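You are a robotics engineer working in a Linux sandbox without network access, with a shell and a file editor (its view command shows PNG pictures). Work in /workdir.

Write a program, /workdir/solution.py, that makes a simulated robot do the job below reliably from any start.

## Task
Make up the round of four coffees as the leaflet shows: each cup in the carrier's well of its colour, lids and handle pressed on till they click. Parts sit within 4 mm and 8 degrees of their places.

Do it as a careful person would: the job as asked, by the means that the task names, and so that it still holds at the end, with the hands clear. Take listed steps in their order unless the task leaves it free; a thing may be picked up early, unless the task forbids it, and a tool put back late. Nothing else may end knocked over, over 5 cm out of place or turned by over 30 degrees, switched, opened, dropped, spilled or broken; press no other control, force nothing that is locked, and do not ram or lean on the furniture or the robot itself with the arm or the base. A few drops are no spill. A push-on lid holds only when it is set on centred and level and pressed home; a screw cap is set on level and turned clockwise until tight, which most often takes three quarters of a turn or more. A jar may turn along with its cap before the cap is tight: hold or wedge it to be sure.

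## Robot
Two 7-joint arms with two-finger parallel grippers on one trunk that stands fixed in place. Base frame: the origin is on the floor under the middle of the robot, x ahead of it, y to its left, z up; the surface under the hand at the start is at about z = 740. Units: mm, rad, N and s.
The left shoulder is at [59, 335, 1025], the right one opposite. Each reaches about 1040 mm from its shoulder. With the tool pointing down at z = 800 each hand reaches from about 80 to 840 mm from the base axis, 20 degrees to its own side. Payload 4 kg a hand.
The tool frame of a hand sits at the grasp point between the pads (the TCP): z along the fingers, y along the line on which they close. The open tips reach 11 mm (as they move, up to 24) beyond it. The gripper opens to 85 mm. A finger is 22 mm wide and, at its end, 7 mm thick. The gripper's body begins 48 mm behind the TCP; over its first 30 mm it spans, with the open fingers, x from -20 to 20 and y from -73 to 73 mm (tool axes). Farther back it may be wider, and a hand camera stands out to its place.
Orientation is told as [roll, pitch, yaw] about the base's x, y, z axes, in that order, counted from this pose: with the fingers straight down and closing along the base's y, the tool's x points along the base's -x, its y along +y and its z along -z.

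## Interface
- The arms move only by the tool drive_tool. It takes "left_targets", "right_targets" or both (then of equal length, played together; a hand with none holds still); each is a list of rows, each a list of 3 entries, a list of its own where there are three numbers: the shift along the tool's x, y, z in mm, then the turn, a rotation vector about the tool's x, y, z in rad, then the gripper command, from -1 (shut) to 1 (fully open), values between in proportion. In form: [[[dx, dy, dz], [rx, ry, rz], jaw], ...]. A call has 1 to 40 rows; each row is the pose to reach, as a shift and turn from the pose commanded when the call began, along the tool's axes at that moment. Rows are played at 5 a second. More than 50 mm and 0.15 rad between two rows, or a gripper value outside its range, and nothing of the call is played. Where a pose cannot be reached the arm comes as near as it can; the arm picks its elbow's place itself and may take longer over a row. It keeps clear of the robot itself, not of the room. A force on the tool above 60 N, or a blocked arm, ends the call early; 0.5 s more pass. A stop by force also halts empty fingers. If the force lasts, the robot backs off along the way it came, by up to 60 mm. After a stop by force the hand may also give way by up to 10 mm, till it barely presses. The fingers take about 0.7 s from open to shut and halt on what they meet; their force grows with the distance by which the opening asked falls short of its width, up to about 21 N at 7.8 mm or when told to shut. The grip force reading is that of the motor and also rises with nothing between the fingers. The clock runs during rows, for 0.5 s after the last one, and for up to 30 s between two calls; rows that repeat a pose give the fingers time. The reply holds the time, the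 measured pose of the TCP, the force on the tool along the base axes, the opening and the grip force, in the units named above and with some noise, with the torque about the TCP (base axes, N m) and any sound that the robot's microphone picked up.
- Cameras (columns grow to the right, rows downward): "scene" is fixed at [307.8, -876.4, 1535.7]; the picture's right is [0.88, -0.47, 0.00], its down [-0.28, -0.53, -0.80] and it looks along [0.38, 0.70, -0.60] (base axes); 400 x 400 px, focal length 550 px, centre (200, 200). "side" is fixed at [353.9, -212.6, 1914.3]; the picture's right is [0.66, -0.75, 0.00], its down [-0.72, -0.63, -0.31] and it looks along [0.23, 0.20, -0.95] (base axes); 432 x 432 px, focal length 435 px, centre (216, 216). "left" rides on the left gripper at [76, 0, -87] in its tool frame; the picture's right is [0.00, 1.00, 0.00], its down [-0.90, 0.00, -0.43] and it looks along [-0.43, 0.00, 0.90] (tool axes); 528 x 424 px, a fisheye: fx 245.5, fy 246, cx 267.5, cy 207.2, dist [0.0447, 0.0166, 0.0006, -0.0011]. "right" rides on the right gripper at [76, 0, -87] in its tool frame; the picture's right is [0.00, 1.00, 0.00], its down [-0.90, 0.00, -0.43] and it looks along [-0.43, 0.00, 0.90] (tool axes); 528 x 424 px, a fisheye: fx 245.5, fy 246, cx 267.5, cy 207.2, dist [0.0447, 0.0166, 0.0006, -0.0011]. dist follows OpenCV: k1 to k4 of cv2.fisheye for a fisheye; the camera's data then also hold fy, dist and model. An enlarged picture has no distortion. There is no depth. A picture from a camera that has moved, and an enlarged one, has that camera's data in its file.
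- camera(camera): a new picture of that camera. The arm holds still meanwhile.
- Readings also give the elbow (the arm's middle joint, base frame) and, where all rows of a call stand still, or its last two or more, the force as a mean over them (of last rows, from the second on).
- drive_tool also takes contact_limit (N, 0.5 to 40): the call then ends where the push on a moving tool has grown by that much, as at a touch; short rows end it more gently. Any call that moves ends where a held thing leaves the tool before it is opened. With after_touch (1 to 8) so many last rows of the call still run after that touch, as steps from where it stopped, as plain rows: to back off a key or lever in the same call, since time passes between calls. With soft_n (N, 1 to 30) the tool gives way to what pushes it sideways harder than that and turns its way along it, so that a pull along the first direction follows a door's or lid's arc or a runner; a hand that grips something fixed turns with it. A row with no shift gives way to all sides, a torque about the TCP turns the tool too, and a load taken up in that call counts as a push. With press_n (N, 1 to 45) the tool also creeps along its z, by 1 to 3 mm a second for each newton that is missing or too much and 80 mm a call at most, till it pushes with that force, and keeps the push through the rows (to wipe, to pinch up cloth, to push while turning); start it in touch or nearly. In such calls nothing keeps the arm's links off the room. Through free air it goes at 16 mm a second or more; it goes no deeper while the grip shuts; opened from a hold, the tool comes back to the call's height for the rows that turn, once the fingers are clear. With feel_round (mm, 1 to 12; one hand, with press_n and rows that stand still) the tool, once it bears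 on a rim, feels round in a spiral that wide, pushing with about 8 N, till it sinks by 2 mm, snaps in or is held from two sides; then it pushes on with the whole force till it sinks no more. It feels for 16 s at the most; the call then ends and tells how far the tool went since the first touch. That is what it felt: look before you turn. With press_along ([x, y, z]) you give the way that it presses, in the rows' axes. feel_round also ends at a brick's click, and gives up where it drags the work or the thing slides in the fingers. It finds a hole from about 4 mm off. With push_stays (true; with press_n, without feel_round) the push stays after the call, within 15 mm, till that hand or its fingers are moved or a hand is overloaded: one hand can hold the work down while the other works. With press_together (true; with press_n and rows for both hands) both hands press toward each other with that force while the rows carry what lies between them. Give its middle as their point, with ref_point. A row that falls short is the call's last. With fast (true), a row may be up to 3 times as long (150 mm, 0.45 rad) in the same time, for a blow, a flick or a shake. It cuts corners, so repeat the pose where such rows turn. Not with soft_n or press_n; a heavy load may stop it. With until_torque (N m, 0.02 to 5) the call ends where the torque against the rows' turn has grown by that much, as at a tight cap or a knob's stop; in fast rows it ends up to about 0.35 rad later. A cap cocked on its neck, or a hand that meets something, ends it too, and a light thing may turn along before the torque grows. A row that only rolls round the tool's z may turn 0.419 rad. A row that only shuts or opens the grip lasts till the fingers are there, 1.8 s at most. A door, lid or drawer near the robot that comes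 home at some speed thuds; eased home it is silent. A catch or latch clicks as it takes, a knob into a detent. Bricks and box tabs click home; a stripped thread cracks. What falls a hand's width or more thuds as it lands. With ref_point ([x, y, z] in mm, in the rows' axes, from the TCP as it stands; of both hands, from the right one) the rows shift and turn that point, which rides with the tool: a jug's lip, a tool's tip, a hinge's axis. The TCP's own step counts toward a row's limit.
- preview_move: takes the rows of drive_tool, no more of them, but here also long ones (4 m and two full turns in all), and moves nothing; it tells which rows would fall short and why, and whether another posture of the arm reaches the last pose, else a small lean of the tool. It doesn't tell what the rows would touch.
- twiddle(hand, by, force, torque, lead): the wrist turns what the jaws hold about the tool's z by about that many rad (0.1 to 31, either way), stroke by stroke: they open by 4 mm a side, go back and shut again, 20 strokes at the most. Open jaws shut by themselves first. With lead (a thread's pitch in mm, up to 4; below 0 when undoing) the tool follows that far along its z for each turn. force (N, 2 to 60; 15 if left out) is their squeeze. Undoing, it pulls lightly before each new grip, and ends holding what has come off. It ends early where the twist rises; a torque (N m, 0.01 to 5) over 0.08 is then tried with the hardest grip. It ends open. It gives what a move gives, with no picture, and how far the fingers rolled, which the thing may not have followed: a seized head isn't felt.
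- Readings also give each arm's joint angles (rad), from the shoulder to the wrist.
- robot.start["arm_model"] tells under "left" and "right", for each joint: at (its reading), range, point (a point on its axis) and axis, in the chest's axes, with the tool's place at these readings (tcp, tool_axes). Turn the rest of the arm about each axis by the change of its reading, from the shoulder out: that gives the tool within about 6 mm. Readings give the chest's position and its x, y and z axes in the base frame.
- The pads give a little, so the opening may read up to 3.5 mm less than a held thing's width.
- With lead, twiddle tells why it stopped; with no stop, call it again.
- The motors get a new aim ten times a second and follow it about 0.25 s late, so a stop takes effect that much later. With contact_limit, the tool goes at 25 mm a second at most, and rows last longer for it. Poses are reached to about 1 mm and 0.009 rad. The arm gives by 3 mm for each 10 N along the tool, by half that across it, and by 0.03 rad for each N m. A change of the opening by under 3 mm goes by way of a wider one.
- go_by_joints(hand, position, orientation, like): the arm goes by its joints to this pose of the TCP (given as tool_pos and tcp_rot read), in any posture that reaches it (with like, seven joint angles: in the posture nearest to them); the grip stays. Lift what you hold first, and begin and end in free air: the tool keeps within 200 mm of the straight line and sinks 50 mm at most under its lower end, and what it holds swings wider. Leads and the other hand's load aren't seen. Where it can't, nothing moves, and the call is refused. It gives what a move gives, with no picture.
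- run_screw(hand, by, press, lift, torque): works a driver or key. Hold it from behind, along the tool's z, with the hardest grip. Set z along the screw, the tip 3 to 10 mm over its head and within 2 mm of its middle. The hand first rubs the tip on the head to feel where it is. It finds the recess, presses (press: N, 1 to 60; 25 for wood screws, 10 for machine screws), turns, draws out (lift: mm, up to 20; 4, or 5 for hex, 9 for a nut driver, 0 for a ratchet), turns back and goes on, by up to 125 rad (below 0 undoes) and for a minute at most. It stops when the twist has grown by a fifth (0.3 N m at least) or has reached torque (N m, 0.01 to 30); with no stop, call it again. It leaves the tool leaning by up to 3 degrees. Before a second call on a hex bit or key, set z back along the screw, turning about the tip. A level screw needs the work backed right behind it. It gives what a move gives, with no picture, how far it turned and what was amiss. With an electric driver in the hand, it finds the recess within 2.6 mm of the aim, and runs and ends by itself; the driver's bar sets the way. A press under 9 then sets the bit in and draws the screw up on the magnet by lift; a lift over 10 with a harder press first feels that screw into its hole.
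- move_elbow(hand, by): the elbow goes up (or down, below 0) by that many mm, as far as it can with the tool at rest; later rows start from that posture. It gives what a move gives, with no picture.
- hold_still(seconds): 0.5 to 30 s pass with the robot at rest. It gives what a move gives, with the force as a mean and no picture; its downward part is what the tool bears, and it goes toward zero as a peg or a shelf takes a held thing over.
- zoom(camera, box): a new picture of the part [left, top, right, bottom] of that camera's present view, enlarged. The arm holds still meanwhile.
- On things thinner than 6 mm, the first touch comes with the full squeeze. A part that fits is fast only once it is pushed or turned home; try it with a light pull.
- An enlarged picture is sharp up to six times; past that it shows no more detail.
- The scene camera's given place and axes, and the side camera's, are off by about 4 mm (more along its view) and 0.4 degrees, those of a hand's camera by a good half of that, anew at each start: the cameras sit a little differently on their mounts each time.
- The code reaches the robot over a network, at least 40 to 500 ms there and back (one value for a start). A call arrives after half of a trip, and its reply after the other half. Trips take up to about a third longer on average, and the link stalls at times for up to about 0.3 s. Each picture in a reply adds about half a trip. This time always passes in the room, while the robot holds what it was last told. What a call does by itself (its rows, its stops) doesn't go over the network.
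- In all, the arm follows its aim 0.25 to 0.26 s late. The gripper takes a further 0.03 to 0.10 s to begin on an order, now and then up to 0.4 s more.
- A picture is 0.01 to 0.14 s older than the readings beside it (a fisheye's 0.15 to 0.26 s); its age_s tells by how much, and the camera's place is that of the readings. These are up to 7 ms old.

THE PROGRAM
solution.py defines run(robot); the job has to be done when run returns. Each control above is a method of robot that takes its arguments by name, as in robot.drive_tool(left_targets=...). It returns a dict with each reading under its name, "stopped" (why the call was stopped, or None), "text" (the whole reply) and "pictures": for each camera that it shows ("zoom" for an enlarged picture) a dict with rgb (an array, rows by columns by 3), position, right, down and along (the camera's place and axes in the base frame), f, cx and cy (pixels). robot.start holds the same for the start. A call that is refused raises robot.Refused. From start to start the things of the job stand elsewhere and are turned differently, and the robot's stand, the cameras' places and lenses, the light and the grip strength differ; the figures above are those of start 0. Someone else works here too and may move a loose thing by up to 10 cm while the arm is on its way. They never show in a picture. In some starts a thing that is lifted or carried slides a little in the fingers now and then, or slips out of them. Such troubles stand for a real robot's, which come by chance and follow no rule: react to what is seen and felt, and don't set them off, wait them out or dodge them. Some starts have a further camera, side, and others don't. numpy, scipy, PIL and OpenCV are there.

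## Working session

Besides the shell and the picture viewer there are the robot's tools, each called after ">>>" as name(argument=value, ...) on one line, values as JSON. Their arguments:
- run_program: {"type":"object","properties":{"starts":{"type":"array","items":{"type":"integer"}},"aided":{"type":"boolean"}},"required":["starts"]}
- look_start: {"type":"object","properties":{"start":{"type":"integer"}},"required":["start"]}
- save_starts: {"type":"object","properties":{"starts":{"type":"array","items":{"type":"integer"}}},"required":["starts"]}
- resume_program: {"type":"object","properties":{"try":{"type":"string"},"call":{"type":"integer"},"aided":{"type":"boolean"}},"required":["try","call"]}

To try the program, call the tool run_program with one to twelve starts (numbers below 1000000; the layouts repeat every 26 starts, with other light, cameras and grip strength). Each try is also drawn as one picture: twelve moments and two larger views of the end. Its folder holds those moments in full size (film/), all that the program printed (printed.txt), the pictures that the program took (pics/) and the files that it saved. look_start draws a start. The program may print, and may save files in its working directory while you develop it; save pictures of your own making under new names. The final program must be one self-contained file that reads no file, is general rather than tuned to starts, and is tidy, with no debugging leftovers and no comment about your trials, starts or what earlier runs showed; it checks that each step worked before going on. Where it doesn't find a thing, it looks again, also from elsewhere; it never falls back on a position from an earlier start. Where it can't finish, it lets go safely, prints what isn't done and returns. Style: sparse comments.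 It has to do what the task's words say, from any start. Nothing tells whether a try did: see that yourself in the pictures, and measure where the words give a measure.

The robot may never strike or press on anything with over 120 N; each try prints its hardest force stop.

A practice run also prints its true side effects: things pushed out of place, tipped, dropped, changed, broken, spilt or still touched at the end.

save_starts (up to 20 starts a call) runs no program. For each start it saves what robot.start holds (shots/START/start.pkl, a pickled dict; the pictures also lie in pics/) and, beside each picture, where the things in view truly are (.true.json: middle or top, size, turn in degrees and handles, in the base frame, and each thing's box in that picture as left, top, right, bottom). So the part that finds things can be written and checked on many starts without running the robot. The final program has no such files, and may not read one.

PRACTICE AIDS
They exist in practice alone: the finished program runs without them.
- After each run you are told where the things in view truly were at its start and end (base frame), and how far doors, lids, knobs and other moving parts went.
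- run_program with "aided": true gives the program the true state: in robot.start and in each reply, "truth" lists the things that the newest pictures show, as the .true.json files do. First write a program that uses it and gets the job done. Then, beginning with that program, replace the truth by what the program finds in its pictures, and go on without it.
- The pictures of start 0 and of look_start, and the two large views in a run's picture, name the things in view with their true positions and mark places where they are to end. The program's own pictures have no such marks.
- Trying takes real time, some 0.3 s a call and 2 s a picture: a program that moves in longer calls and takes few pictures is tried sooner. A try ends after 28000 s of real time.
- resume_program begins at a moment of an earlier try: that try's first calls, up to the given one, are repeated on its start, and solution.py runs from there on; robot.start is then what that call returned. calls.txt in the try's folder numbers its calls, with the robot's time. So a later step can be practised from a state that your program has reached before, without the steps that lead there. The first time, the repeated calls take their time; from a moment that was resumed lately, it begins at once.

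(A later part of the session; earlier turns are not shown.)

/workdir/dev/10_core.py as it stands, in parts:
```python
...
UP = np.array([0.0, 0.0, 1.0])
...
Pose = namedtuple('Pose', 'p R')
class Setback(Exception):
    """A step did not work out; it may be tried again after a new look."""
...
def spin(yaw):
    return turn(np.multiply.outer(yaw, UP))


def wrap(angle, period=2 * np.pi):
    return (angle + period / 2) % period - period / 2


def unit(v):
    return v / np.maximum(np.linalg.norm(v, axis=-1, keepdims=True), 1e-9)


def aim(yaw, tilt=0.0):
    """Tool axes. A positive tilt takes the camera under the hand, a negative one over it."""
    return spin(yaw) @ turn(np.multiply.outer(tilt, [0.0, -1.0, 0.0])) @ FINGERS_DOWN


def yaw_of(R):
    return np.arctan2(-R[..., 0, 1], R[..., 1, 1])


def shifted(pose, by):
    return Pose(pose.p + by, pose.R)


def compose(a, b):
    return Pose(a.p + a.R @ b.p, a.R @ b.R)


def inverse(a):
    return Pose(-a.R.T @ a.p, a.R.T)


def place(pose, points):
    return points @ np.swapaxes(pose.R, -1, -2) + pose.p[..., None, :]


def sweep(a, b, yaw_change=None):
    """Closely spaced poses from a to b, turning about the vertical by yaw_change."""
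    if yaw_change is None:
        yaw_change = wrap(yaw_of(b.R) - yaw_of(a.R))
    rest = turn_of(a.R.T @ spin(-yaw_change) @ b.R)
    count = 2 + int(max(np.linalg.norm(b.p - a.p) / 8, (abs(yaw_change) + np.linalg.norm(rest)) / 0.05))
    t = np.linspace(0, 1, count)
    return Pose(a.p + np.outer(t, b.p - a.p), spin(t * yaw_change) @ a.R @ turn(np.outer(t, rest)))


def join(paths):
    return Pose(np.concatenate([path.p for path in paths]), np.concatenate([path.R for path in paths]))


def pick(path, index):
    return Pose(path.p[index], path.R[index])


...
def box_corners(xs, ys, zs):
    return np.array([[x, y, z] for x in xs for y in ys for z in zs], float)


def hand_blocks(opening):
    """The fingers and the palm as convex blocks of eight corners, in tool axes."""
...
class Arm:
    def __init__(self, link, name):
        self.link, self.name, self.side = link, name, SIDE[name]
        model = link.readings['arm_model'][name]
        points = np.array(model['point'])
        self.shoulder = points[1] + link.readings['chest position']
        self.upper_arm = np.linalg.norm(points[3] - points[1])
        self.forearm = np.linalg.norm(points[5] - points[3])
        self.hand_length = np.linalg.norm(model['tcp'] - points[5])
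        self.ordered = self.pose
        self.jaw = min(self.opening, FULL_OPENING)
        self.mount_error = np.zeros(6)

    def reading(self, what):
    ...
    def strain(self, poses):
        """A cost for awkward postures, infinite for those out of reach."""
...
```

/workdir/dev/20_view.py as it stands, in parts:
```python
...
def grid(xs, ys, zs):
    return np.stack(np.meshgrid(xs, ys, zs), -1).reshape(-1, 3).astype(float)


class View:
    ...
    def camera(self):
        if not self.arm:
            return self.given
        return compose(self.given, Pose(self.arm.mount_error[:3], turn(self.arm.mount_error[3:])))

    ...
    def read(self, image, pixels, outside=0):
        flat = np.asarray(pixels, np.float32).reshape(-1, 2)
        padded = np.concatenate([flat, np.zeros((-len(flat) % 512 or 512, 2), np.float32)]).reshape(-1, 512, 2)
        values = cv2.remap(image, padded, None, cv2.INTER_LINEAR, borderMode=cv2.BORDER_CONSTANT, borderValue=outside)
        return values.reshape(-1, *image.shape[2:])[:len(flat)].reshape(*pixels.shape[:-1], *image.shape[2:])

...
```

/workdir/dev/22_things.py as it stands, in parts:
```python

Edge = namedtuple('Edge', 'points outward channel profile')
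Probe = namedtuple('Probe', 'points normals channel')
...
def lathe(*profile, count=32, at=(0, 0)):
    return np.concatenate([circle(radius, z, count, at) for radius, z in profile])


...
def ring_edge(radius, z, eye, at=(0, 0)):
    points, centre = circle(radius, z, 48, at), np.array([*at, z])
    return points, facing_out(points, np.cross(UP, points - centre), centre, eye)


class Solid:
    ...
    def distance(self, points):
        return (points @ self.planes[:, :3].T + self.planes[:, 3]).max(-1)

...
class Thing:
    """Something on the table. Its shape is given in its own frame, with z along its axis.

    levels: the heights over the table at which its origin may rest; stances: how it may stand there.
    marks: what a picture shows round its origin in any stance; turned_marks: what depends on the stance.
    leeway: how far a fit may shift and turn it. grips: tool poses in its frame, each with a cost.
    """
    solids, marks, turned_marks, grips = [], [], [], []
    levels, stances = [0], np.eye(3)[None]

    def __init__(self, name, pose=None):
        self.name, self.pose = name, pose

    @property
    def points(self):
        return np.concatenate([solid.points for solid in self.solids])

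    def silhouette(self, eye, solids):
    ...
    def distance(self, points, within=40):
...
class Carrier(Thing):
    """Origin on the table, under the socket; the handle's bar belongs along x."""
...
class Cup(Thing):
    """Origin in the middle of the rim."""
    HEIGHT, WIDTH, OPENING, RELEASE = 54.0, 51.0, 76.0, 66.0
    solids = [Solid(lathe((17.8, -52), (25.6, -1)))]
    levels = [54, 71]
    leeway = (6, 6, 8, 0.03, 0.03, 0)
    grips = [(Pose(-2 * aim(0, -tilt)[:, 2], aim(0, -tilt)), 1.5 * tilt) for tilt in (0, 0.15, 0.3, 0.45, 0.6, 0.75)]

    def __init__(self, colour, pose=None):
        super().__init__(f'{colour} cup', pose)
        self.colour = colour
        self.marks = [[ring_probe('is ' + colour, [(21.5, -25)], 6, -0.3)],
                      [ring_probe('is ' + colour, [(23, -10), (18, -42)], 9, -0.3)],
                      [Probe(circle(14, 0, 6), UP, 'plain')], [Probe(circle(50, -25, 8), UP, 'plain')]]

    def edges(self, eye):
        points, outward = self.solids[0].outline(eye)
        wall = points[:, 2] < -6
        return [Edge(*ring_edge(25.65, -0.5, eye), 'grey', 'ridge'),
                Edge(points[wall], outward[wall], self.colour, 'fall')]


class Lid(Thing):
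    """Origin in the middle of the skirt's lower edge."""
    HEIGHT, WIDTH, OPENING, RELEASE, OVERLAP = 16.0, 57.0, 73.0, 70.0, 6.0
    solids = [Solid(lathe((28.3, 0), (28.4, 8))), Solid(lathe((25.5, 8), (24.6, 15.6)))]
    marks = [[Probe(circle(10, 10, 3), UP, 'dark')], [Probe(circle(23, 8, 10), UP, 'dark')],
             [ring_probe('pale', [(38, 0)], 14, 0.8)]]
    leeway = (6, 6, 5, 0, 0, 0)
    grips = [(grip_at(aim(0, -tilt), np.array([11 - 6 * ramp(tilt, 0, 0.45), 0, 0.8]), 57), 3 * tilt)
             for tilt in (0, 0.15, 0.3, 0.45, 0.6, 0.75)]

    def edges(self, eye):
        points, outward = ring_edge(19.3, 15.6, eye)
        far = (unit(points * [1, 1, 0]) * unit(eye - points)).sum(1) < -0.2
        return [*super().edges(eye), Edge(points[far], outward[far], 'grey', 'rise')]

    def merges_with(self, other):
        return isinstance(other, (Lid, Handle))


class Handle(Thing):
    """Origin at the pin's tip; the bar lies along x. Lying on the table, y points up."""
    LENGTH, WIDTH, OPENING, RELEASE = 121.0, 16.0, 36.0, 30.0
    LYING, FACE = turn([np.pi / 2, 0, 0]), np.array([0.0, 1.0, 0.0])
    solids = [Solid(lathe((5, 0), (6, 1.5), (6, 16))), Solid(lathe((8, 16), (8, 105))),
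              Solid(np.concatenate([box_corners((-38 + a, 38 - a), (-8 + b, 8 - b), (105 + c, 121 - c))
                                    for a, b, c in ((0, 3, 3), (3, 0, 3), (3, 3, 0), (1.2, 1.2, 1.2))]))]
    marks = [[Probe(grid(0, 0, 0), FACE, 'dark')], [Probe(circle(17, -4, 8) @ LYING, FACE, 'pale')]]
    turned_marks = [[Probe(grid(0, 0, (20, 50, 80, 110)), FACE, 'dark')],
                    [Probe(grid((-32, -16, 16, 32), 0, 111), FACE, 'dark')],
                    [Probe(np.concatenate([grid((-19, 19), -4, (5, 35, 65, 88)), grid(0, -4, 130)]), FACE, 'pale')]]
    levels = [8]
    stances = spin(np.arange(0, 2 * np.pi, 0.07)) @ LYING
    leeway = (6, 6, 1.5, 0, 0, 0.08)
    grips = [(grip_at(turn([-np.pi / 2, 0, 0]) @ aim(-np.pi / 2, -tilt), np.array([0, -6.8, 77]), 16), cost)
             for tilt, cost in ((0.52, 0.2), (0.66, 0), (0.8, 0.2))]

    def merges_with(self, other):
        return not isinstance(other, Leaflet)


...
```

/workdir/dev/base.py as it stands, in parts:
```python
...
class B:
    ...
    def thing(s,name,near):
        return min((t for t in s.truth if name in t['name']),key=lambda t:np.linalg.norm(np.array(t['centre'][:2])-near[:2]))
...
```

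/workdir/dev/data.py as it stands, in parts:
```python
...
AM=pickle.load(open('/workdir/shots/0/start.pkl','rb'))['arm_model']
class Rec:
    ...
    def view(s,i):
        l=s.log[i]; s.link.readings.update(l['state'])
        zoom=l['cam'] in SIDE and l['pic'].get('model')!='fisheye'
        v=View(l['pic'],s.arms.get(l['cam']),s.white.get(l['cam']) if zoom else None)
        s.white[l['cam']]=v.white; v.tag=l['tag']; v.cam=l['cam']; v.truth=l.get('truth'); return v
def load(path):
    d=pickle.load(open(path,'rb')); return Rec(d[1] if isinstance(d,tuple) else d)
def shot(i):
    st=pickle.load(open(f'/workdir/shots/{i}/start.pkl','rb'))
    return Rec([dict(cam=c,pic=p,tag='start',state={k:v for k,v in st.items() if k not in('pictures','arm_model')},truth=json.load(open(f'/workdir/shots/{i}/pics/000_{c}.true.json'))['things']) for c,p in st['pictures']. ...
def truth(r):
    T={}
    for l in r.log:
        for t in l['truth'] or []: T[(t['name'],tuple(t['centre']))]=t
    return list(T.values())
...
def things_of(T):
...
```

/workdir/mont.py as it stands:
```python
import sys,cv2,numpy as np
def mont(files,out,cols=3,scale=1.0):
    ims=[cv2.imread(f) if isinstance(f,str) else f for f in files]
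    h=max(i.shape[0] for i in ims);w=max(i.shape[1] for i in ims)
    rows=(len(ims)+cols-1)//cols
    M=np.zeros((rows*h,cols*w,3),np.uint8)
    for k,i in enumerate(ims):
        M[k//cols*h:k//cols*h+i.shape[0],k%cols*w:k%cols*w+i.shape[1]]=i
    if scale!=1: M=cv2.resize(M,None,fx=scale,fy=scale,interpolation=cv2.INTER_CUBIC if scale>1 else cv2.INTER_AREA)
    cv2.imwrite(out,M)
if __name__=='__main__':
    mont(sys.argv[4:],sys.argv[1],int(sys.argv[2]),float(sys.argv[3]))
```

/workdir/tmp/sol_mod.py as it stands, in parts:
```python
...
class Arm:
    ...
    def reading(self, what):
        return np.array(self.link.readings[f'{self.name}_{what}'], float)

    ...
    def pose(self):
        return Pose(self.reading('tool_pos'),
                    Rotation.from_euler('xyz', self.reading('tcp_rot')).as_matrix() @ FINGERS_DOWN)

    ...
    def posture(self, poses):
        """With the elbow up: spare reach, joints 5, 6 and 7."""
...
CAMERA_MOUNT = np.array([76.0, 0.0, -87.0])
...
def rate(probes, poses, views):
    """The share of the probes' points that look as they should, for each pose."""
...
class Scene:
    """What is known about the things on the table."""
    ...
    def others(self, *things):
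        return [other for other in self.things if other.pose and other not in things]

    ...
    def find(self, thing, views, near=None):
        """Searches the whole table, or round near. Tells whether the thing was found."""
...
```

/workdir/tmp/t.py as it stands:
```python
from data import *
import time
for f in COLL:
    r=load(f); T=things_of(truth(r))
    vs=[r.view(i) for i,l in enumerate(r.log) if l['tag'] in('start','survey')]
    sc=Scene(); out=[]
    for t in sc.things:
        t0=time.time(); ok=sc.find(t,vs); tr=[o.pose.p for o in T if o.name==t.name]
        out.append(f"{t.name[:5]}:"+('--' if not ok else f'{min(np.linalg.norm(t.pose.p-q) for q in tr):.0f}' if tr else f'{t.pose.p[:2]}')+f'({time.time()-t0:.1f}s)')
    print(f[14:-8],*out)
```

```bash
cd /workdir && export PYTHONPATH=dev:$PYTHONPATH OMP_NUM_THREADS=1 OPENBLAS_NUM_THREADS=1 && python3 - <<'E'
s=open('dev/22_things.py').read()
s=s.replace("""        wall = points[:, 2] < -6
        return [Edge(*ring_edge(25.65, -0.5, eye), 'grey', 'ridge'),
                Edge(points[wall], outward[wall], self.colour, 'fall')]
""","""        wall = points[:, 2] < -6
        coffee, ashore = ring_edge(21.5, -21.6, eye)
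        through_mouth = np.linalg.norm(coffee + (eye - coffee) * 21.6 / (eye[2] + 21.6), axis=1) < 22.5
        return [Edge(*ring_edge(25.65, -0.5, eye), 'grey', 'ridge'),
                Edge(points[wall], outward[wall], self.colour, 'fall'),
                Edge(coffee[through_mouth], ashore[through_mouth], 'grey', 'rise')]
""")
open('dev/22_things.py','w').write(s)
E
python3 tmp/t.py; cat runs/007_start2/solution.py | sed -n '/^def run/,$p'; sed -n 1,40p runs/007_start2/printed.txt
```

```text
008_start0 carri:5(1.4s) leafl:[860.  35.](1.0s) red c:4(0.5s) green:3(0.6s) blue :4(0.6s) yello:4(0.6s) lid:6(0.2s) lid:5(0.2s) lid:5(0.2s) lid:--(0.4s) handl:3(0.4s)
008_start13 carri:1(1.6s) leafl:[815. -75.](1.0s) red c:6(0.9s) green:1(0.8s) blue :2(0.5s) yello:1(0.6s) lid:6(0.3s) lid:2(0.3s) lid:2(0.3s) lid:6(0.3s) handl:1(0.5s)
009_start11 carri:4(1.1s) leafl:[860.  45.](0.8s) red c:3(0.4s) green:3(0.5s) blue :8(0.5s) yello:7(0.4s) lid:8(0.2s) lid:9(0.2s) lid:6(0.2s) lid:5(0.2s) handl:4(0.4s)
009_start15 carri:2(1.4s) leafl:[790. -75.](0.8s) red c:3(0.5s) green:4(0.6s) blue :2(0.5s) yello:4(0.4s) lid:2(0.2s) lid:1(0.2s) lid:0(0.2s) lid:3(0.2s) handl:2(0.3s)
009_start3 carri:2(1.0s) leafl:[815. -10.](0.6s) red c:4(0.4s) green:3(0.6s) blue :4(0.4s) yello:5(0.4s) lid:4(0.2s) lid:1(0.2s) lid:1(0.2s) lid:1(0.2s) handl:0(0.3s)
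009_start6 carri:2(1.2s) leafl:[875.  25.](0.9s) red c:2(0.6s) green:1(0.6s) blue :2(0.7s) yello:3(0.5s) lid:2(0.2s) lid:2(0.2s) lid:1(0.2s) lid:--(0.5s) handl:1(0.4s)
009_start8 carri:2(1.6s) leafl:[815. -40.](0.9s) red c:--(0.6s) green:1(0.6s) blue :3(0.6s) yello:2(0.5s) lid:2(0.3s) lid:2(0.3s) lid:3(0.3s) lid:1(0.3s) handl:3(0.5s)
def run(robot):
    b=B(robot); b.quiet=True
    b.go('left',[350,500,1050],aim(1.5,0))
    h='right'
    yaw=np.radians(-22); d=np.array([-np.sin(yaw),np.cos(yaw),0]); mid=np.array([445,-182,748.]); tip=mid+60.5*d
    T=np.radians(30)
    R=aim(yaw-np.pi/2,-T)
    g=tip-75*d   # grip point on the stem
    def tcp(beyond):  # lowest finger corner 1.5 above the table, under the grip point
        corner=np.array([-11,0,beyond]); c=g*[1,1,0]+[0,0,741.5]-3*d
        return c-R@corner
    p=tcp(23.5)
    b.go(h,p+[0,0,100],R,mm=36); b.pic(h,tag='hover')
    b.go(h,p+[0,0,10]); b.quiet=False
    b.go(h,p-[0,0,6],step=2,contact_limit=3)
    b.go(h,p)
    b.pic(h,tag='pre')
    b.go(h,jaw=-1,hold=4); b.pic(h,tag='grip'); b.tell('handle')
    pm,Rm=b.pose(h); tip_t=Rm.T@(tip-pm); ax_t=Rm.T@d; print(tip_t,ax_t)
    b.zoom('side',g,90,'s')
    b.go(h,p+[0,0,200],step=25); b.pic(h,tag='lift'); b.tell('handle')
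    R2=aim(np.radians(-35),np.pi/2-T); sock=np.array([598,7,765.])
    q=sock+[0,0,110]-R2@tip_t
    b.go(h,[500,-100,980],aim(np.radians(-70),0.3))
    r=b.go(h,q,R2); print(r['right_joint angles'],r['right_elbow']); b.pic(h,tag='up'); b.tell('handle')
    b.zoom('scene',q,250,'s')
    for off in ([2.5,0,0],[0,1.3,0],[0,0,0]):
        b.settle(h,sock+off+[0,0,8]-R2@tip_t); b.pic(h,tag='over'); b.tell('handle')
        b.go(h,b.cmd[h][0]-[0,0,32],step=2,contact_limit=3); pm,Rm=b.pose(h); print('tip',pm+Rm@tip_t)
        for i in range(2): b.go(h,b.cmd[h][0]-[0,0,1.5]); pm,Rm=b.pose(h); print('tip',pm+Rm@tip_t)
        b.pic(h,tag='touch'); b.tell('carrier')
        if off!=[0,0,0]: b.go(h,b.cmd[h][0]+[0,0,25],step=10)
    b.go(h,b.pose(h)[0]+[0,0,.5])
    b.go(h,mm=40,hold=3); b.pic(h,tag='rel'); b.tell('carrier')
    b.go(h,b.cmd[h][0]-R2[:,2]*60); b.go(h,b.cmd[h][0]+[0,0,100])
    R3=aim(np.radians(-35-90),0)
    b.go(h,[598,7,950],R3); b.pic(h,tag='top'); b.tell('carrier')
    b.settle(h,[598,7,880]); b.go(h,jaw=-1,hold=4); b.pic(h,tag='top'); b.tell('carrier')
    b.go(h,R=aim(np.radians(-90),0),ang=.08); b.pic(h,tag='top'); b.tell('carrier')
    for i in range(22):
        r=b.go(h,b.cmd[h][0]+[0,0,-2],hold=2)
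        if r['right_ft_force'][2]>35 or 'heard' in r: break
    b.pic(h,tag='top'); b.tell('carrier')
    b.go(h,b.pose(h)[0]+[0,0,.5]); b.go(h,mm=40,hold=3); b.go(h,b.cmd[h][0]+[0,0,70]); b.pic(h,tag='top'); b.tell('carrier')
    b.save()
right go [ 437.6 -200.3  761.4] err [-0.4 -0.9  3.9] [ 0.    -0.     0.002] F [0.0, 0.1, 0.6] open 36.3 0.1 stopped in row 8 (right hand): the force on the tool changed 12.2 {}
right go [ 437.6 -200.3  767.4] err [-1.   0.2  0. ] [0. 0. 0.] F [-0.1, 0.1, 0.9] open 36.3 0.1  13.4 {}
right go [ 437.6 -200.3  767.4] err [-0.7  0.5 -0.1] [ 0.001  0.002 -0.001] F [-0.4, 0.1, -0.3] open 16.0 44.0  16.3 {}
   TRUE [('carrier handle', [445.0, -182.0, 748.0], -22.0, 90, [740.0, 756.0])]
[59.64250151  0.93719709 56.75565332] [8.65824699e-01 7.69456865e-04 5.00346879e-01]
right go [ 437.6 -200.3  967.4] err [-0.3  1.3  0.5] [0. 0. 0.] F [-0.2, -0.1, 0.1] open 16.0 43.4  20.0 {}
   TRUE [('carrier handle', [445.0, -181.0, 949.0], -22.0, 90, [940.0, 957.0])]
right go [ 500. -100.  980.] err [0.4 0.6 0.2] [ 0.001  0.002 -0.004] F [-0.6, -1.0, -0.3] open 16.0 44.2  23.3 {}
right go [581.6  17.3 955. ] err [0.9 0.1 0.1] [-0.003 -0.     0.001] F [1.0, 0.4, -0.8] open 16.0 43.5  25.9 {}
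[0.927, 0.904, -0.195, 1.281, 1.22, 1.426, 0.963] [262.6, -71.7, 1287.7]
   TRUE [('carrier handle', [598.0, 6.0, 936.0], 55.0, 0, [875.0, 996.0])]
settle 2 [-0.3  0.1 -0.3]
   TRUE [('carrier handle', [600.0, 6.0, 833.0], 55.0, 0, [773.0, 894.0])]
right go [583.4  16.8 821. ] err [ 0.1  0.5 24.7] [-0.001  0.002  0.003] F [-1.2, 0.4, -0.4] open 16.0 43.7 stopped in row 6 (right hand): the force on the tool changed 34.3 {}
tip [599.75862651   6.98955334 765.64587917]
right go [583.5  17.3 844.2] err [ 0.2 -0.2  1.7] [ 0.001 -0.002 -0.001] F [-1.4, 2.3, 2.7] open 16.0 43.8  35.5 {}
tip [600.07849642   6.81973815 765.86643467]
right go [583.5  17.3 842.7] err [ 0.1 -0.4 -0.3] [ 0.001  0.002 -0.002] F [-1.3, 1.6, 0.1] open 16.0 43.7  36.8 {}
tip [599.70643463   6.64840531 762.30756541]
   TRUE [('cup carrier', [599.0, 6.0, 755.0], -90.0, 0, [740.0, 771.0]), ('carrier handle', [599.0, 6.0, 823.0], 55.0, 0, [763.0, 884.0])]
right go [583.5  17.3 867.7] err [ 0.3 -0.8 -0.5] [-0.001 -0.001 -0.003] F [0.0, 0.7, -0.7] open 16.0 43.9  39.0 {}
settle 4 [-0.3  0.2 -0.1]
   TRUE [('carrier handle', [597.0, 8.0, 833.0], 55.0, 0, [773.0, 894.0])]
right go [581.3  19.5 821. ] err [ 0.4 -0.3 25.9] [-0.001 -0.001 -0.003] F [0.0, 1.1, 1.2] open 16.0 44.0 stopped in row 6 (right hand): the force on the tool changed 48.2 {}
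tip [597.97186854   8.76441469 766.86478674]
right go [581.7  19.2 845.4] err [-0.2 -0.1  1.5] [-0.002 -0.003 -0.001] F [0.4, -0.5, 3.9] open 16.0 43.6  49.5 {}
tip [598.02406636   8.46536371 766.94269733]
right go [581.7  19.2 843.9] err [-0.2  0.   2.9] [-0.001 -0.004 -0.   ] F [-2.0, -0.2, 4.4] open 16.0 43.7  50.7 {}
tip [598.07726832   8.64271498 766.8434592 ]
   TRUE [('cup carrier', [599.0, 6.0, 755.0], -90.0, 0, [740.0, 771.0]), ('carrier handle', [597.0, 8.0, 827.0], 55.0, 0, [767.0, 888.0])]
right go [581.7  19.2 868.9] err [-0.2 -0.5 -0.4] [-0.001 -0.001  0.   ] F [0.4, -1.1, 0.0] open 16.0 44.0  52.9 {}
settle 4 [-0.6  0.6 -0.2]
   TRUE [('carrier handle', [597.0, 7.0, 833.0], 55.0, 0, [773.0, 894.0])]
right go [581.5  17.7 821. ] err [ 0.4 -0.7 23.2] [-0.001 -0.01   0.001] F [0.8, -0.6, 0.4] open 16.0 43.4 stopped in row 7 (right hand): the force on the tool changed 62.3 {}
tip [598.97463281   6.45807616 764.34616312]
right go [581.9  17.  842.7] err [-0.5  0.3  2.1] [ 0.002  0.005 -0.001] F [2.3, -0.6, 3.2] open 16.0 44.1  63.6 {}
tip [598.07328448   6.88071803 764.84532124]
right go [581.9  17.  841.2] err [-1.6  0.3  0.1] [0.003 0.013 0.   ] F [0.0, -0.8, -0.5] open 16.0 44.2  65.1 {}
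tip [596.36335077   6.98657166 761.20685132]
   TRUE [('cup carrier', [596.0, 6.0, 755.0], -90.0, 0, [740.0, 771.0]), ('carrier handle', [596.0, 7.0, 822.0], 55.0, 0, [762.0, 883.0])]
```

```bash
cd /workdir && export PYTHONPATH=dev:$PYTHONPATH OMP_NUM_THREADS=1 OPENBLAS_NUM_THREADS=1 && python3 - <<'E'
from data import *
for i in range(20):
    r=shot(i); T=truth(r); o=[]
    for h,a in r.arms.items(): o.append(f"{a.pose.p.round()} j{a.reading('joint angles')[4:]} m{np.array(a.posture(a.pose)).round(2)}")
    print(i,*o,len(r.log))
a=r.arms['left']; print(a.shoulder,a.upper_arm,a.forearm,a.hand_length,[j['range'] if isinstance(j,dict) else j for j in [AM['left']['range']]])
E
```

```text
0 [496. 221. 997.] j[0.3  1.25 2.62] m[202.82  -0.     1.22   2.89] [ 310. -572. 1080.] j[-0.01  1.4  -2.36] m[214.03   0.     1.4   -2.39] 4
1 [ 517.  167. 1013.] j[0.36 1.36 2.5 ] m[163.07  -0.     1.31   2.79] [ 524. -345.  993.] j[0.63 1.39 2.63] m[191.7    0.     1.22  -3.12] 4
2 [ 422.  182. 1080.] j[0.14 1.42 2.61] m[198.85  -0.     1.42   2.74] [ 428. -170. 1074.] j[0.23 1.43 2.5 ] m[193.89   0.     1.41   2.73] 4
3 [ 515.  173. 1027.] j[0.2  1.36 2.64] m[159.65   0.     1.35   2.8 ] [ 442. -317. 1069.] j[0.61 1.57 2.46] m[211.91   0.     1.38   3.1 ] 4
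4 [534. 103. 988.] j[0.3  1.33 2.47] m[140.45   0.     1.31   2.68] [ 464. -284. 1045.] j[0.63 1.52 2.4 ] m[209.13   0.     1.32   3.02] 4
5 [ 445.  115. 1083.] j[0.13 1.47 2.52] m[158.37   0.     1.47   2.62] [ 465. -282. 1044.] j[0.63 1.51 2.4 ] m[208.49   0.     1.32   3.02] 4
6 [ 503.  206. 1020.] j[0.28 1.33 2.62] m[181.6    0.     1.3    2.86] [ 478. -259. 1019.] j[0.66 1.46 2.34] m[210.55  -0.     1.26   2.96] 4
7 [510. 189. 983.] j[0.41 1.27 2.48] m[191.65   0.     1.2    2.83] [ 421. -186. 1076.] j[0.27 1.44 2.48] m[202.17   0.     1.4    2.76] 4
8 [ 535.   96. 1004.] j[0.28 1.38 2.48] m[129.5    0.     1.36   2.68] [ 464. -284. 1024.] j[0.68 1.48 2.35] m[221.93  -0.     1.26   3.02] 4
9 [517. 168. 984.] j[0.47 1.31 2.41] m[178.32   0.     1.23   2.79] [ 495. -224. 1051.] j[0.49 1.48 2.47] m[172.48  -0.     1.38   2.9 ] 4
10 [ 457.  294. 1074.] j[0.44 1.49 2.61] m[198.46   0.     1.4    3.04] [ 498. -219.  995.] j[0.44 1.29 2.5 ] m[200.66  -0.     1.21   2.89] 4
11 [ 423.  180. 1077.] j[0.15 1.42 2.6 ] m[198.78  -0.     1.41   2.74] [ 426. -174. 1088.] j[0.21 1.46 2.53] m[186.76   0.     1.45   2.73] 4
12 [529. 125. 994.] j[0.3  1.32 2.5 ] m[149.68   0.     1.3    2.72] [ 473. -268. 1073.] j[0.59 1.58 2.42] m[182.03   0.     1.42   2.98] 4
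13 [523. 148. 990.] j[0.35 1.31 2.48] m[164.5   -0.     1.26   2.76] [ 522. -347. 1023.] j[0.64 1.49 2.63] m[177.37   0.     1.31  -3.11] 4
14 [ 450.   96. 1067.] j[0.13 1.44 2.48] m[157.52   0.     1.43   2.59] [ 446. -310. 1066.] j[0.61 1.56 2.45] m[210.59  -0.     1.37   3.08] 4
15 [ 439.  137. 1044.] j[0.23 1.35 2.46] m[195.09   0.     1.33   2.66] [ 462. -286. 1050.] j[0.62 1.52 2.41] m[206.61   0.     1.34   3.02] 4
16 [ 437.  142. 1066.] j[0.24 1.42 2.45] m[184.61   0.     1.4    2.67] [ 492. -232. 1068.] j[0.52 1.54 2.46] m[165.67  -0.     1.42   2.91] 4
17 [ 471.  271. 1016.] j[0.51 1.36 2.5 ] m[221.04   0.     1.24   2.98] [ 517. -167. 1033.] j[0.34 1.41 2.52] m[150.81   0.     1.37   2.79] 4
18 [ 445.  116. 1087.] j[0.14 1.49 2.51] m[156.26   0.     1.48   2.62] [ 417. -194. 1082.] j[0.37 1.48 2.39] m[202.7    0.     1.42   2.77] 4
19 [ 458.  294. 1084.] j[0.44 1.53 2.61] m[191.26   0.     1.43   3.04] [ 504. -203. 1030.] j[0.39 1.39 2.52] m[172.29   0.     1.33   2.86] 4
[  59.   335.3 1024.8] 420.8036477978773 314.4078084272081 309.50027463638867 [[[-3.05433, 3.05433], [-2.19911, 2.19911], [-3.05433, 3.05433], [0.03491, 2.53073], [-3.05433, 3.05433], [-2.04204, 2.04204], [-3.05433, 3.05433]]]
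```

```bash
cd /workdir && export PYTHONPATH=dev:$PYTHONPATH OMP_NUM_THREADS=1 OPENBLAS_NUM_THREADS=1 && python3 - <<'E'
from data import *
r=load('runs/007_start2/log.pkl')
print([(i,l['tag']) for i,l in enumerate(r.log)])
I=[i for i,l in enumerate(r.log) if l['tag'] in('up','over','rel','top','s')]
mont([r.log[i]['pic']['rgb'][...,::-1] for i in I][:12],'tmp/a.png',4,.8)
E
```

```text
[(0, 'hover'), (1, 'pre'), (2, 'grip'), (3, 's'), (4, 'lift'), (5, 'up'), (6, 's'), (7, 'over'), (8, 'touch'), (9, 'over'), (10, 'touch'), (11, 'over'), (12, 'touch'), (13, 'rel'), (14, 'top'), (15, 'top'), (16, 'top'), (17, 'top'), (18, 'top')]
```

View /workdir/tmp/a.png

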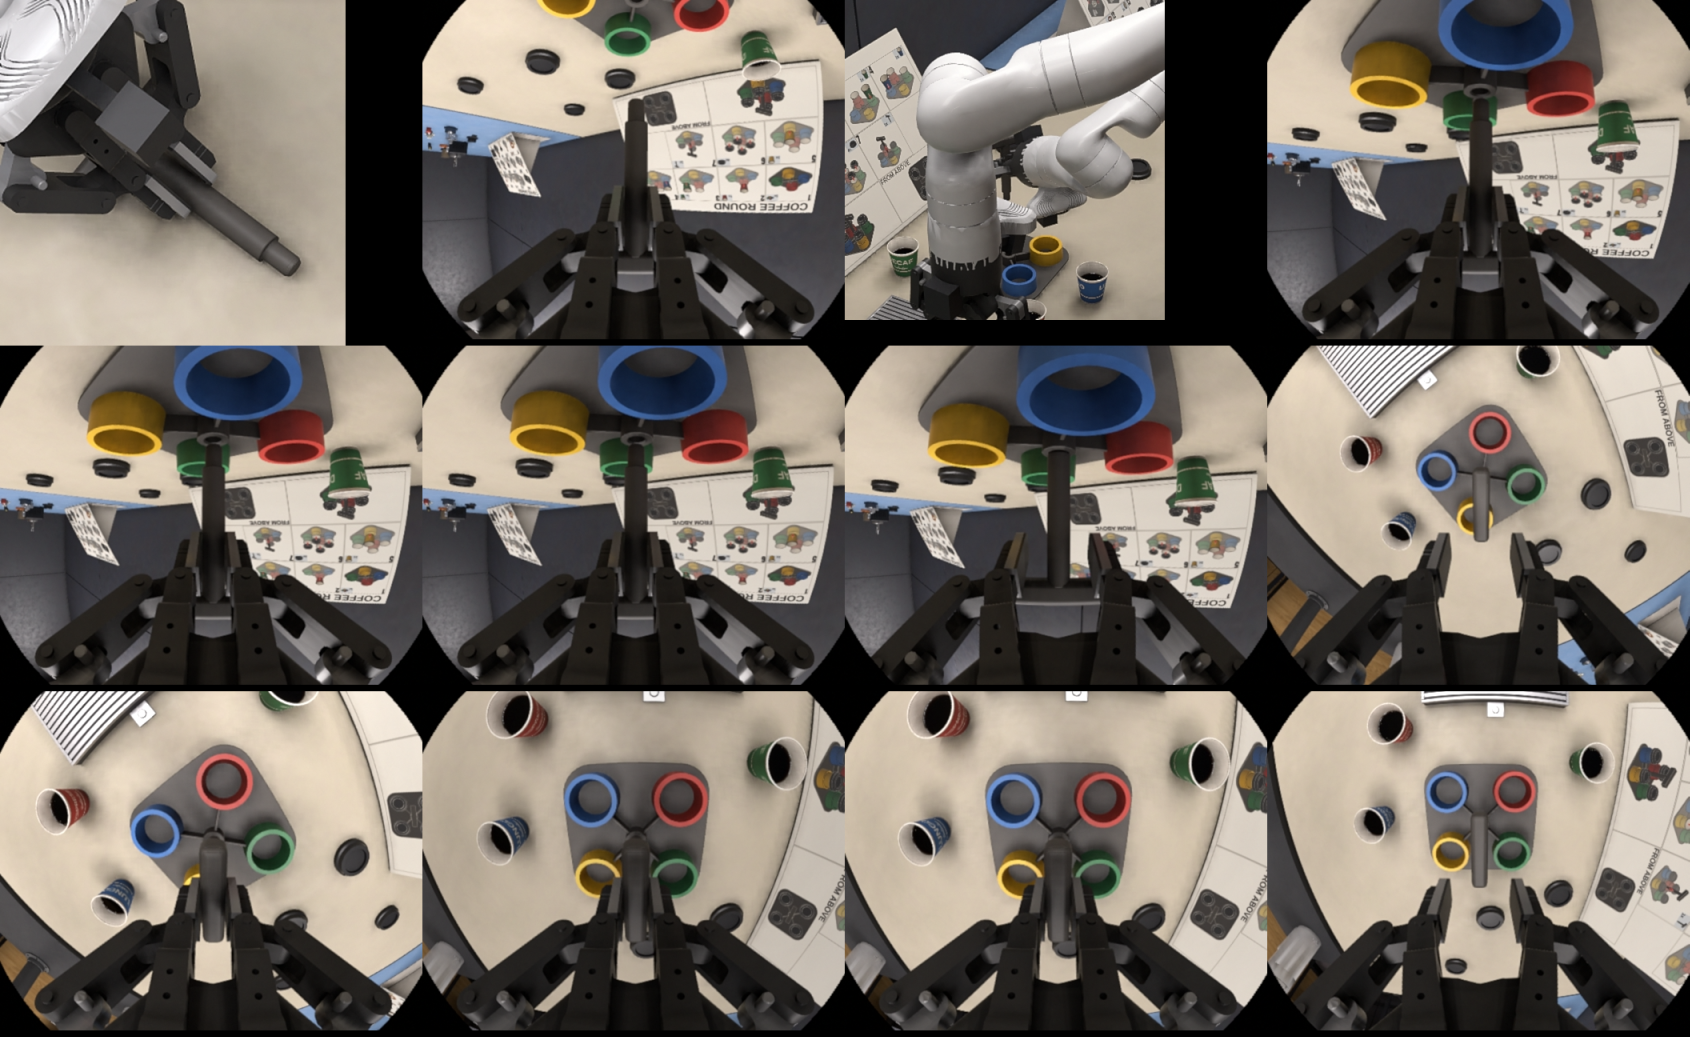

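```bash
cd /workdir && export PYTHONPATH=dev:$PYTHONPATH OMP_NUM_THREADS=1 OPENBLAS_NUM_THREADS=1 && python3 - <<'E'
s=open('dev/10_core.py').read()
s=s.replace("    return Pose(a.p + a.R @ b.p, a.R @ b.R)","    return Pose(a.p + (a.R @ b.p[..., None])[..., 0], a.R @ b.R)")
s=s.replace('''def sweep(a, b, yaw_change=None):''','''def sweep(a, b, yaw_change=None, least=2):''').replace("count = 2 + int(max(","count = least + int(max(")
s=s.replace('''def join(paths):
    return Pose(np.concatenate([path.p for path in paths]), np.concatenate([path.R for path in paths]))


''','')
s=s.replace("        self.mount_error = np.zeros(6)\n","        self.mount_error, self.calibrated = np.zeros(6), False\n        self.load = self.hold = None\n")
open('dev/10_core.py','w').write(s)
s=open('dev/22_things.py').read()
s=s.replace("    levels, stances = [0], np.eye(3)[None]\n","    levels, stances, symmetries = [0], np.eye(3)[None], np.eye(3)[None]\n    SIDESTEP = 55.0\n")
s=s.replace("    levels = [54, 71]\n","    levels, symmetries = [54, 71], spin(YAWS)\n").replace("    leeway = (6, 6, 5, 0, 0, 0)\n","    symmetries = spin(YAWS)\n    leeway = (6, 6, 5, 0, 0, 0)\n")
s=s.replace("Edge = namedtuple(","YAWS = np.linspace(0, 2 * np.pi, 32, endpoint=False)\n\nEdge = namedtuple(",1)
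s=s.replace("LENGTH, WIDTH, OPENING, RELEASE = 121.0, 16.0, 36.0, 30.0","LENGTH, WIDTH, OPENING, RELEASE, SIDESTEP = 121.0, 16.0, 36.0, 30.0, -60.0")
s=s.replace("        return not isinstance(other, Leaflet)\n","        return isinstance(other, Lid)\n")
open('dev/22_things.py','w').write(s)
E
cat > dev/30_plan.py <<'E'


CARRY_HEIGHT = 95.0
SIGHT_LINE = np.array([-0.24, 0.0, 0.97])

Seat = namedtuple('Seat', 'poses costs')


def hand_cloud(opening):
    """Points all over the hand, its camera and the wrist, in tool axes."""
    blocks = hand_blocks(opening) + [box_corners((58, 98), (-17, 17), (-118, -74)),
                                     box_corners((30, 85), (-47, 47), (-175, -120)),
                                     box_corners((-62, -35), (-20, 20), (-130, -90))]
    first, second = np.triu_indices(8)
    wrist = lathe(*[(48, z) for z in range(-340, -90, 48)], count=10)
    return np.concatenate([wrist, *((block[first] + block[second]) / 2 for block in blocks)])


def camera_side(R):
    """The level direction from the fingers to the camera."""
    return -spin(yaw_of(R))[..., 0]


def outward(arm, point):
    return unit((point - arm.shoulder) * [1, 1, 0])


class Planner:
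    def __init__(self, scene):
        self.scene = scene
        self.grudges = []

    def cloud(self, arm):
        cloud = hand_cloud(arm.load.WIDTH if arm.load else max(arm.jaw, arm.opening))
        return np.concatenate([cloud, place(arm.hold, arm.load.points)]) if arm.load else cloud

    def clearance(self, poses, cloud, *ignored):
        points = place(poses, cloud)
        gaps = [other.distance(points).min(-1) for other in self.scene.others(*ignored)]
        return np.min([np.full(points.shape[:-2], 40.0), *gaps], axis=0)

    def hover(self, poses, cloud):
        """The same poses, raised till they pass over all that stands on the table."""
        lack = self.scene.table + CARRY_HEIGHT - place(poses, cloud)[..., 2].min(-1)
        return shifted(poses, np.multiply.outer(np.maximum(lack, 0), UP))

    def station_costs(self, arm, poses, thing, hold, opening):
        """For tool poses that take or leave a thing, with the way straight up from there."""
        above = self.hover(poses, place(hold, thing.points))
        costs = (arm.strain(poses) + arm.strain(above)) / 2
        able = np.isfinite(costs)
        cloud = np.concatenate([hand_cloud(opening), hand_cloud(thing.WIDTH)[60::7]])
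        gaps = [self.clearance(Pose((poses.p + t * (above.p - poses.p))[able], poses.R[able]), cloud, thing)
                for t in (0, 0.3, 0.65)]
        gap = np.min(gaps, axis=0)
        costs[able] += np.where(gap < 1.5, np.inf, (np.maximum(14 - gap, 0) / 7) ** 2)
        return costs

    def seat_costs(self, arm, thing, seat, hold):
        tools = compose(seat.poses, inverse(hold))
        aside = shifted(self.hover(tools, place(hold, thing.points)), -thing.SIDESTEP * camera_side(tools.R))
        costs = self.station_costs(arm, tools, thing, hold, thing.RELEASE) + arm.strain(aside) / 3
        return tools, costs + seat.costs + self.misgivings(thing, tools)

    def misgivings(self, thing, tools):
        """A cost for tool poses like those that failed with this thing."""
        costs = np.zeros(len(tools.p))
        for other, failed in self.grudges:
            alike = abs(wrap(yaw_of(tools.R) - yaw_of(failed.R), np.pi)) < 0.45
            costs += 3 * (other is thing) * alike * (np.linalg.norm(tools.p - failed.p, axis=1) < 30)
        return costs

    def clutter(self, thing, tools):
        """A cost for fingertips that would not come down on bare table."""
        tips = grid((-13, 0, 13), thing.OPENING / 2 + np.array([3, 11]), 0)
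        spots = Probe(np.concatenate([tips, -tips]) + [0, 0, 0], UP, 'bare')
        level = Pose(np.tile([*thing.pose.p[:2], self.scene.table], (len(tools.p), 1)), spin(yaw_of(tools.R)))
        return 8 * (1 - rate([spots], level, [view for view in self.scene.views if view.arm]))

    def choose_grip(self, arms, thing, seat, active):
        """The arm and the tool pose, in the thing's frame, that suit both taking and placing it."""
        best, choice = np.inf, None
        for arm in arms:
            for grip, extra in thing.grips:
                grips = compose(Pose(np.zeros(3), thing.symmetries), grip)
                tools = compose(thing.pose, grips)
                taking = self.station_costs(arm, tools, thing, inverse(grip), thing.OPENING)
                taking += extra + 0.4 * (arm is not active) + self.misgivings(thing, tools)
                if isinstance(thing, Lid):
                    taking += self.clutter(thing, tools)
                if taking.min() < best:
                    seats, placing = self.seat_costs(arm, thing, seat, inverse(grip))
                    rolls = np.subtract.outer(arm.posture(tools)[3], arm.posture(seats)[3])
                    costs = (np.add.outer(taking, placing) + 0.15 * abs(rolls)).min(1)
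                    if costs.min() < best:
                        best, choice = costs.min(), (arm, pick(grips, costs.argmin()))
        self.last_cost = best
        if choice is None:
            raise Setback(f'no grip brings the {thing.name} to its place')
        return choice

    def choose_seat(self, arm, seat):
        """The index of the seat's pose that suits the thing as it is held."""
        tools, costs = self.seat_costs(arm, arm.load, seat, arm.hold)
        costs += 0.3 * abs(arm.posture(tools)[3] - arm.posture(arm.ordered)[3])
        if not np.isfinite(costs.min()):
            raise Setback(f'the {arm.load.name} cannot be placed with this grip')
        return costs.argmin()

    def vantage(self, arm, target, distance, yaw=0.0, tilt=-0.25):
        """A pose from which the hand's camera sees target; yaw 0 has the camera on the far side."""
        out = outward(arm, target)
        yaws, tilts, backs = grid(yaw + np.arange(-1.5, 1.6, 0.25), tilt + np.arange(-0.3, 0.31, 0.15), range(0, 200, 30)).T
        R = aim(np.arctan2(out[1], out[0]) + np.pi + yaws, tilts)
        cloud = self.cloud(arm)
        poses = self.hover(Pose(target - R @ (CAMERA_MOUNT + distance * SIGHT_LINE) - np.outer(backs, out), R), cloud)
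        costs = arm.strain(poses) + (yaws - yaw) ** 2 + (3 * (tilts - tilt)) ** 2 + (backs / 70) ** 2
        for best in np.argsort(costs)[:60]:
            if np.isfinite(costs[best]) and self.clearance(pick(poses, best), cloud, arm.load) > 25:
                return pick(poses, best)
        raise Setback(f'the {arm.name} hand finds no place to look from')

    def routes(self, arm, goal):
        """Free paths to goal, the easiest first. The wrist turns the way that keeps joint 7 off its stop."""
        start, cloud = arm.ordered, self.cloud(arm)
        joint = arm.reading('joint angles')[6]
        ends = Pose(np.array([start.p, goal.p]), np.array([start.R, goal.R]))
        margin = min(18, self.clearance(ends, cloud, arm.load).min() - 2)
        found = []
        for turns in (0, -1, 1):
            direct = sweep(start, goal, wrap(yaw_of(goal.R) - yaw_of(start.R)) + 2 * np.pi * turns, least=16)
            arch = np.sin(np.linspace(0, np.pi, len(direct.p))).clip(0)[:, None] ** 0.7
            for back, up in ((0, 0), (0, 50), (70, 0), (-70, 0), (70, 80), (150, 30), (150, 150), (-130, 60)):
                path = shifted(direct, arch * (up * UP - back * outward(arm, direct.p)))
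                rolls = np.unwrap(arm.posture(path)[3])
                if abs(rolls[-1] + 2 * np.pi * round((joint - rolls[0]) / (2 * np.pi))) < np.pi:
                    found.append((np.minimum(arm.strain(path), 25).mean() + np.hypot(back, up) / 60, path))
        for _, path in sorted(found, key=lambda entry: entry[0]):
            path = self.hover(path, cloud)
            if self.clearance(pick(path, slice(None, None, 2)), cloud, arm.load).min() > margin:
                yield path


def cup_seat(scene, cup):
    well = np.array([*Carrier.WELLS[cup.colour], Carrier.FLOOR + Cup.HEIGHT])
    return Seat(compose(scene.carrier.pose, Pose(np.tile(well, (len(YAWS), 1)), spin(YAWS))), 0)


def lid_seat(scene, cup):
    return Seat(Pose(np.tile(cup.pose.p - Lid.OVERLAP * UP, (len(YAWS), 1)), spin(YAWS)), 0)


def handle_seat(scene):
    """The pin goes in at any turn, but only with the bar along x can it be pressed home at once."""
    socket = np.tile(Carrier.SOCKET_FLOOR * UP, (len(YAWS), 1))
    return Seat(compose(scene.carrier.pose, Pose(socket, spin(YAWS))), 3.0 * (abs(np.sin(YAWS)) > 0.01))
E
cat > tmp/p.py <<'E'
from data import *
import time
rng=np.random.default_rng(int(sys.argv[1])); MOVE=float(sys.argv[2]); bad=0
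for i in range(20):
    r=shot(i); TT=truth(r); T=things_of(TT); sc=Scene(); pl=Planner(sc); arms=list(r.arms.values())
    sc.views=[r.view(k) for k in range(len(r.log))]
    sc.find(sc.leaflet,sc.views)
    lids=[t for t in T if isinstance(t,Lid)]
    for t in sc.things:
        m=[o for o in T if o.name==t.name]
        if isinstance(t,Lid): t.pose=lids.pop().pose if lids else None
        elif m: t.pose=m[0].pose
    for t in sc.things:
        if MOVE and t.pose and t is not sc.leaflet:
            old=t.pose
            for k in range(30):
                a=rng.uniform(0,7); t.pose=shifted(old,MOVE*np.array([np.cos(a),np.sin(a),0]))
                if min(o.distance(place(t.pose,t.points)).min() for o in sc.others(t))>10: break
            else: t.pose=old
    out=[]; act=None; t0=time.time()
    far=lambda t:-min(np.linalg.norm(t.pose.p-a.shoulder) for a in arms)
    def go(t,seat):
        global act,bad
        try:
            a,g=pl.choose_grip(arms,t,seat,act); act=a; tool=compose(t.pose,g); a.load,a.hold=t,inverse(g); a.ordered=tool; k=pl.choose_seat(a,seat); a.load=None
            out.append(f"{a.name[0]}{np.degrees(np.arccos(-tool.R[2,2])):.0f}°{pl.last_cost:.1f}"+(f' k{k}' if t is sc.handle else ''))
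        except Setback as e: out.append(f'FAIL{t.pose.p[:2].round()}'); bad+=1
        t.pose=pick(seat.poses,0)
    for c in sc.cups:
        if c.pose: go(c,cup_seat(sc,c))
    out.append('|')
    for l,c in zip(sorted([l for l in sc.lids if l.pose],key=far),sorted([c for c in sc.cups if c.pose],key=lambda c:-np.linalg.norm(c.pose.p-arms[1].shoulder))): go(l,lid_seat(sc,c))
    out.append('|')
    if sc.handle.pose: go(sc.handle,handle_seat(sc))
    print(i,sc.carrier.pose.p[:2].round(),round(np.degrees(yaw_of(sc.carrier.pose.R))),'L' if sc.leaflet.pose else '-',*out,f'{time.time()-t0:.0f}s')
print(bad)
E
python3 tmp/p.py 0 0
```

```text
0 [672.   1.] -91 L l17°1.0 l17°0.7 lnan°0.2 l0°0.3 | r34°9.1 r9°2.7 r0°2.8 r0°1.8 | r30°4.4 k12 3s
1 [647. -42.] -70 L r9°0.8 r9°0.4 r9°0.4 l9°0.8 | r34°4.4 r9°2.6 r0°1.8 rnan°1.7 | FAIL[403. -87.] 3s
2 [598.   7.] -90 L l0°0.6 l9°0.5 lnan°0.2 l0°0.3 | r9°2.7 r9°2.2 rnan°1.6 r0°1.7 | FAIL[ 468. -126.] 3s
3 [689. -89.] -96 L r17°1.0 r9°0.4 rnan°0.2 l17°1.0 | r9°3.2 r0°2.3 r0°2.3 rnan°1.7 | FAIL[ 454. -222.] 3s
4 [631. -36.] -103 - r9°0.8 l17°1.0 l0°0.3 lnan°0.3 | r9°2.5 r0°1.7 r0°1.8 rnan°1.7 | r30°2.7 k16 3s
5 [534. -95.] -14 - lnan°0.6 l0°0.3 lnan°0.3 l9°0.4 | l9°2.4 rnan°2.1 r0°1.6 r0°1.6 | FAIL[ 502. -259.] 3s
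6 [665.  10.] -90 L l26°1.3 l17°0.8 l0°0.2 lnan°0.3 | r34°9.3 r9°2.6 r0°1.6 r0°1.7 | r46°1.9 k16 3s
7 [623.  -9.] -91 L l0°0.7 l9°0.5 rnan°0.6 r9°0.4 | r34°3.8 r0°2.1 r0°1.9 rnan°1.8 | FAIL[ 544. -141.] 3s
8 [634. -56.] -89 L l9°0.8 rnan°0.6 l0°0.6 lnan°0.4 | r9°3.4 l17°4.1 r0°2.5 r0°1.6 | r30°4.1 k11 3s
9 [ 597. -109.] -91 L r0°0.7 r17°0.7 r9°0.5 l9°0.8 | r9°2.7 r0°1.7 rnan°1.8 r0°2.1 | r38°3.9 k11 3s
10 [526.  41.] 98 L lnan°0.6 l0°0.2 l0°0.3 l0°0.3 | r17°3.4 r9°2.3 r0°1.7 r0°1.9 | r30°4.2 k27 3s
11 [605.   7.] -153 L l9°0.8 lnan°0.3 l0°0.3 l0°0.3 | r26°3.7 r9°2.1 rnan°1.7 r0°1.7 | r30°2.6 k0 3s
12 [414. -53.] -152 L l0°0.6 l9°0.4 l0°0.2 l0°0.3 | r26°4.3 r0°1.7 r0°2.1 r0°1.7 | r38°0.8 k16 3s
13 [ 696. -132.] -94 L r26°1.5 r9°0.4 l9°0.9 r0°0.8 | r9°2.3 r9°2.4 r0°1.6 r0°1.9 | FAIL[ 384. -146.] 3s
14 [446. -59.] -105 - l0°0.6 l17°0.7 l9°0.5 l0°0.2 | r26°3.8 rnan°1.7 r0°1.7 r0°1.7 | FAIL[ 435. -220.] 3s
15 [637. -31.] 5 L l9°0.8 l9°0.5 l0°0.3 l17°0.6 | r9°2.6 r0°1.6 r0°1.6 r0°3.2 | FAIL[ 469. -201.] 3s
16 [632.   2.] 2 L rnan°0.7 l9°0.9 lnan°0.2 l9°0.8 | r9°3.1 r0°1.7 r0°1.6 r0°1.6 | r38°1.0 k16 3s
17 [486.  56.] 109 - l9°0.9 lnan°0.3 l0°0.3 lnan°0.2 | r17°3.7 r9°2.2 l0°2.5 lnan°4.6 | r30°4.9 k27 3s
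18 [642. -19.] -33 - l0°0.7 l9°0.5 lnan°0.2 rnan°0.6 | r9°2.9 rnan°2.2 r0°1.6 r0°1.7 | FAIL[ 418. -108.] 3s
19 [495. 137.] 107 L l9°1.0 l0°0.3 lnan°0.2 lnan°0.4 | r26°3.8 r9°2.5 r0°1.7 rnan°1.7 | r30°3.8 k28 3s
9/workdir/tmp/p.py:26: RuntimeWarning: invalid value encountered in arccos
  out.append(f"{a.name[0]}{np.degrees(np.arccos(-tool.R[2,2])):.0f}°{pl.last_cost:.1f}"+(f' k{k}' if t is sc.handle else ''))
```

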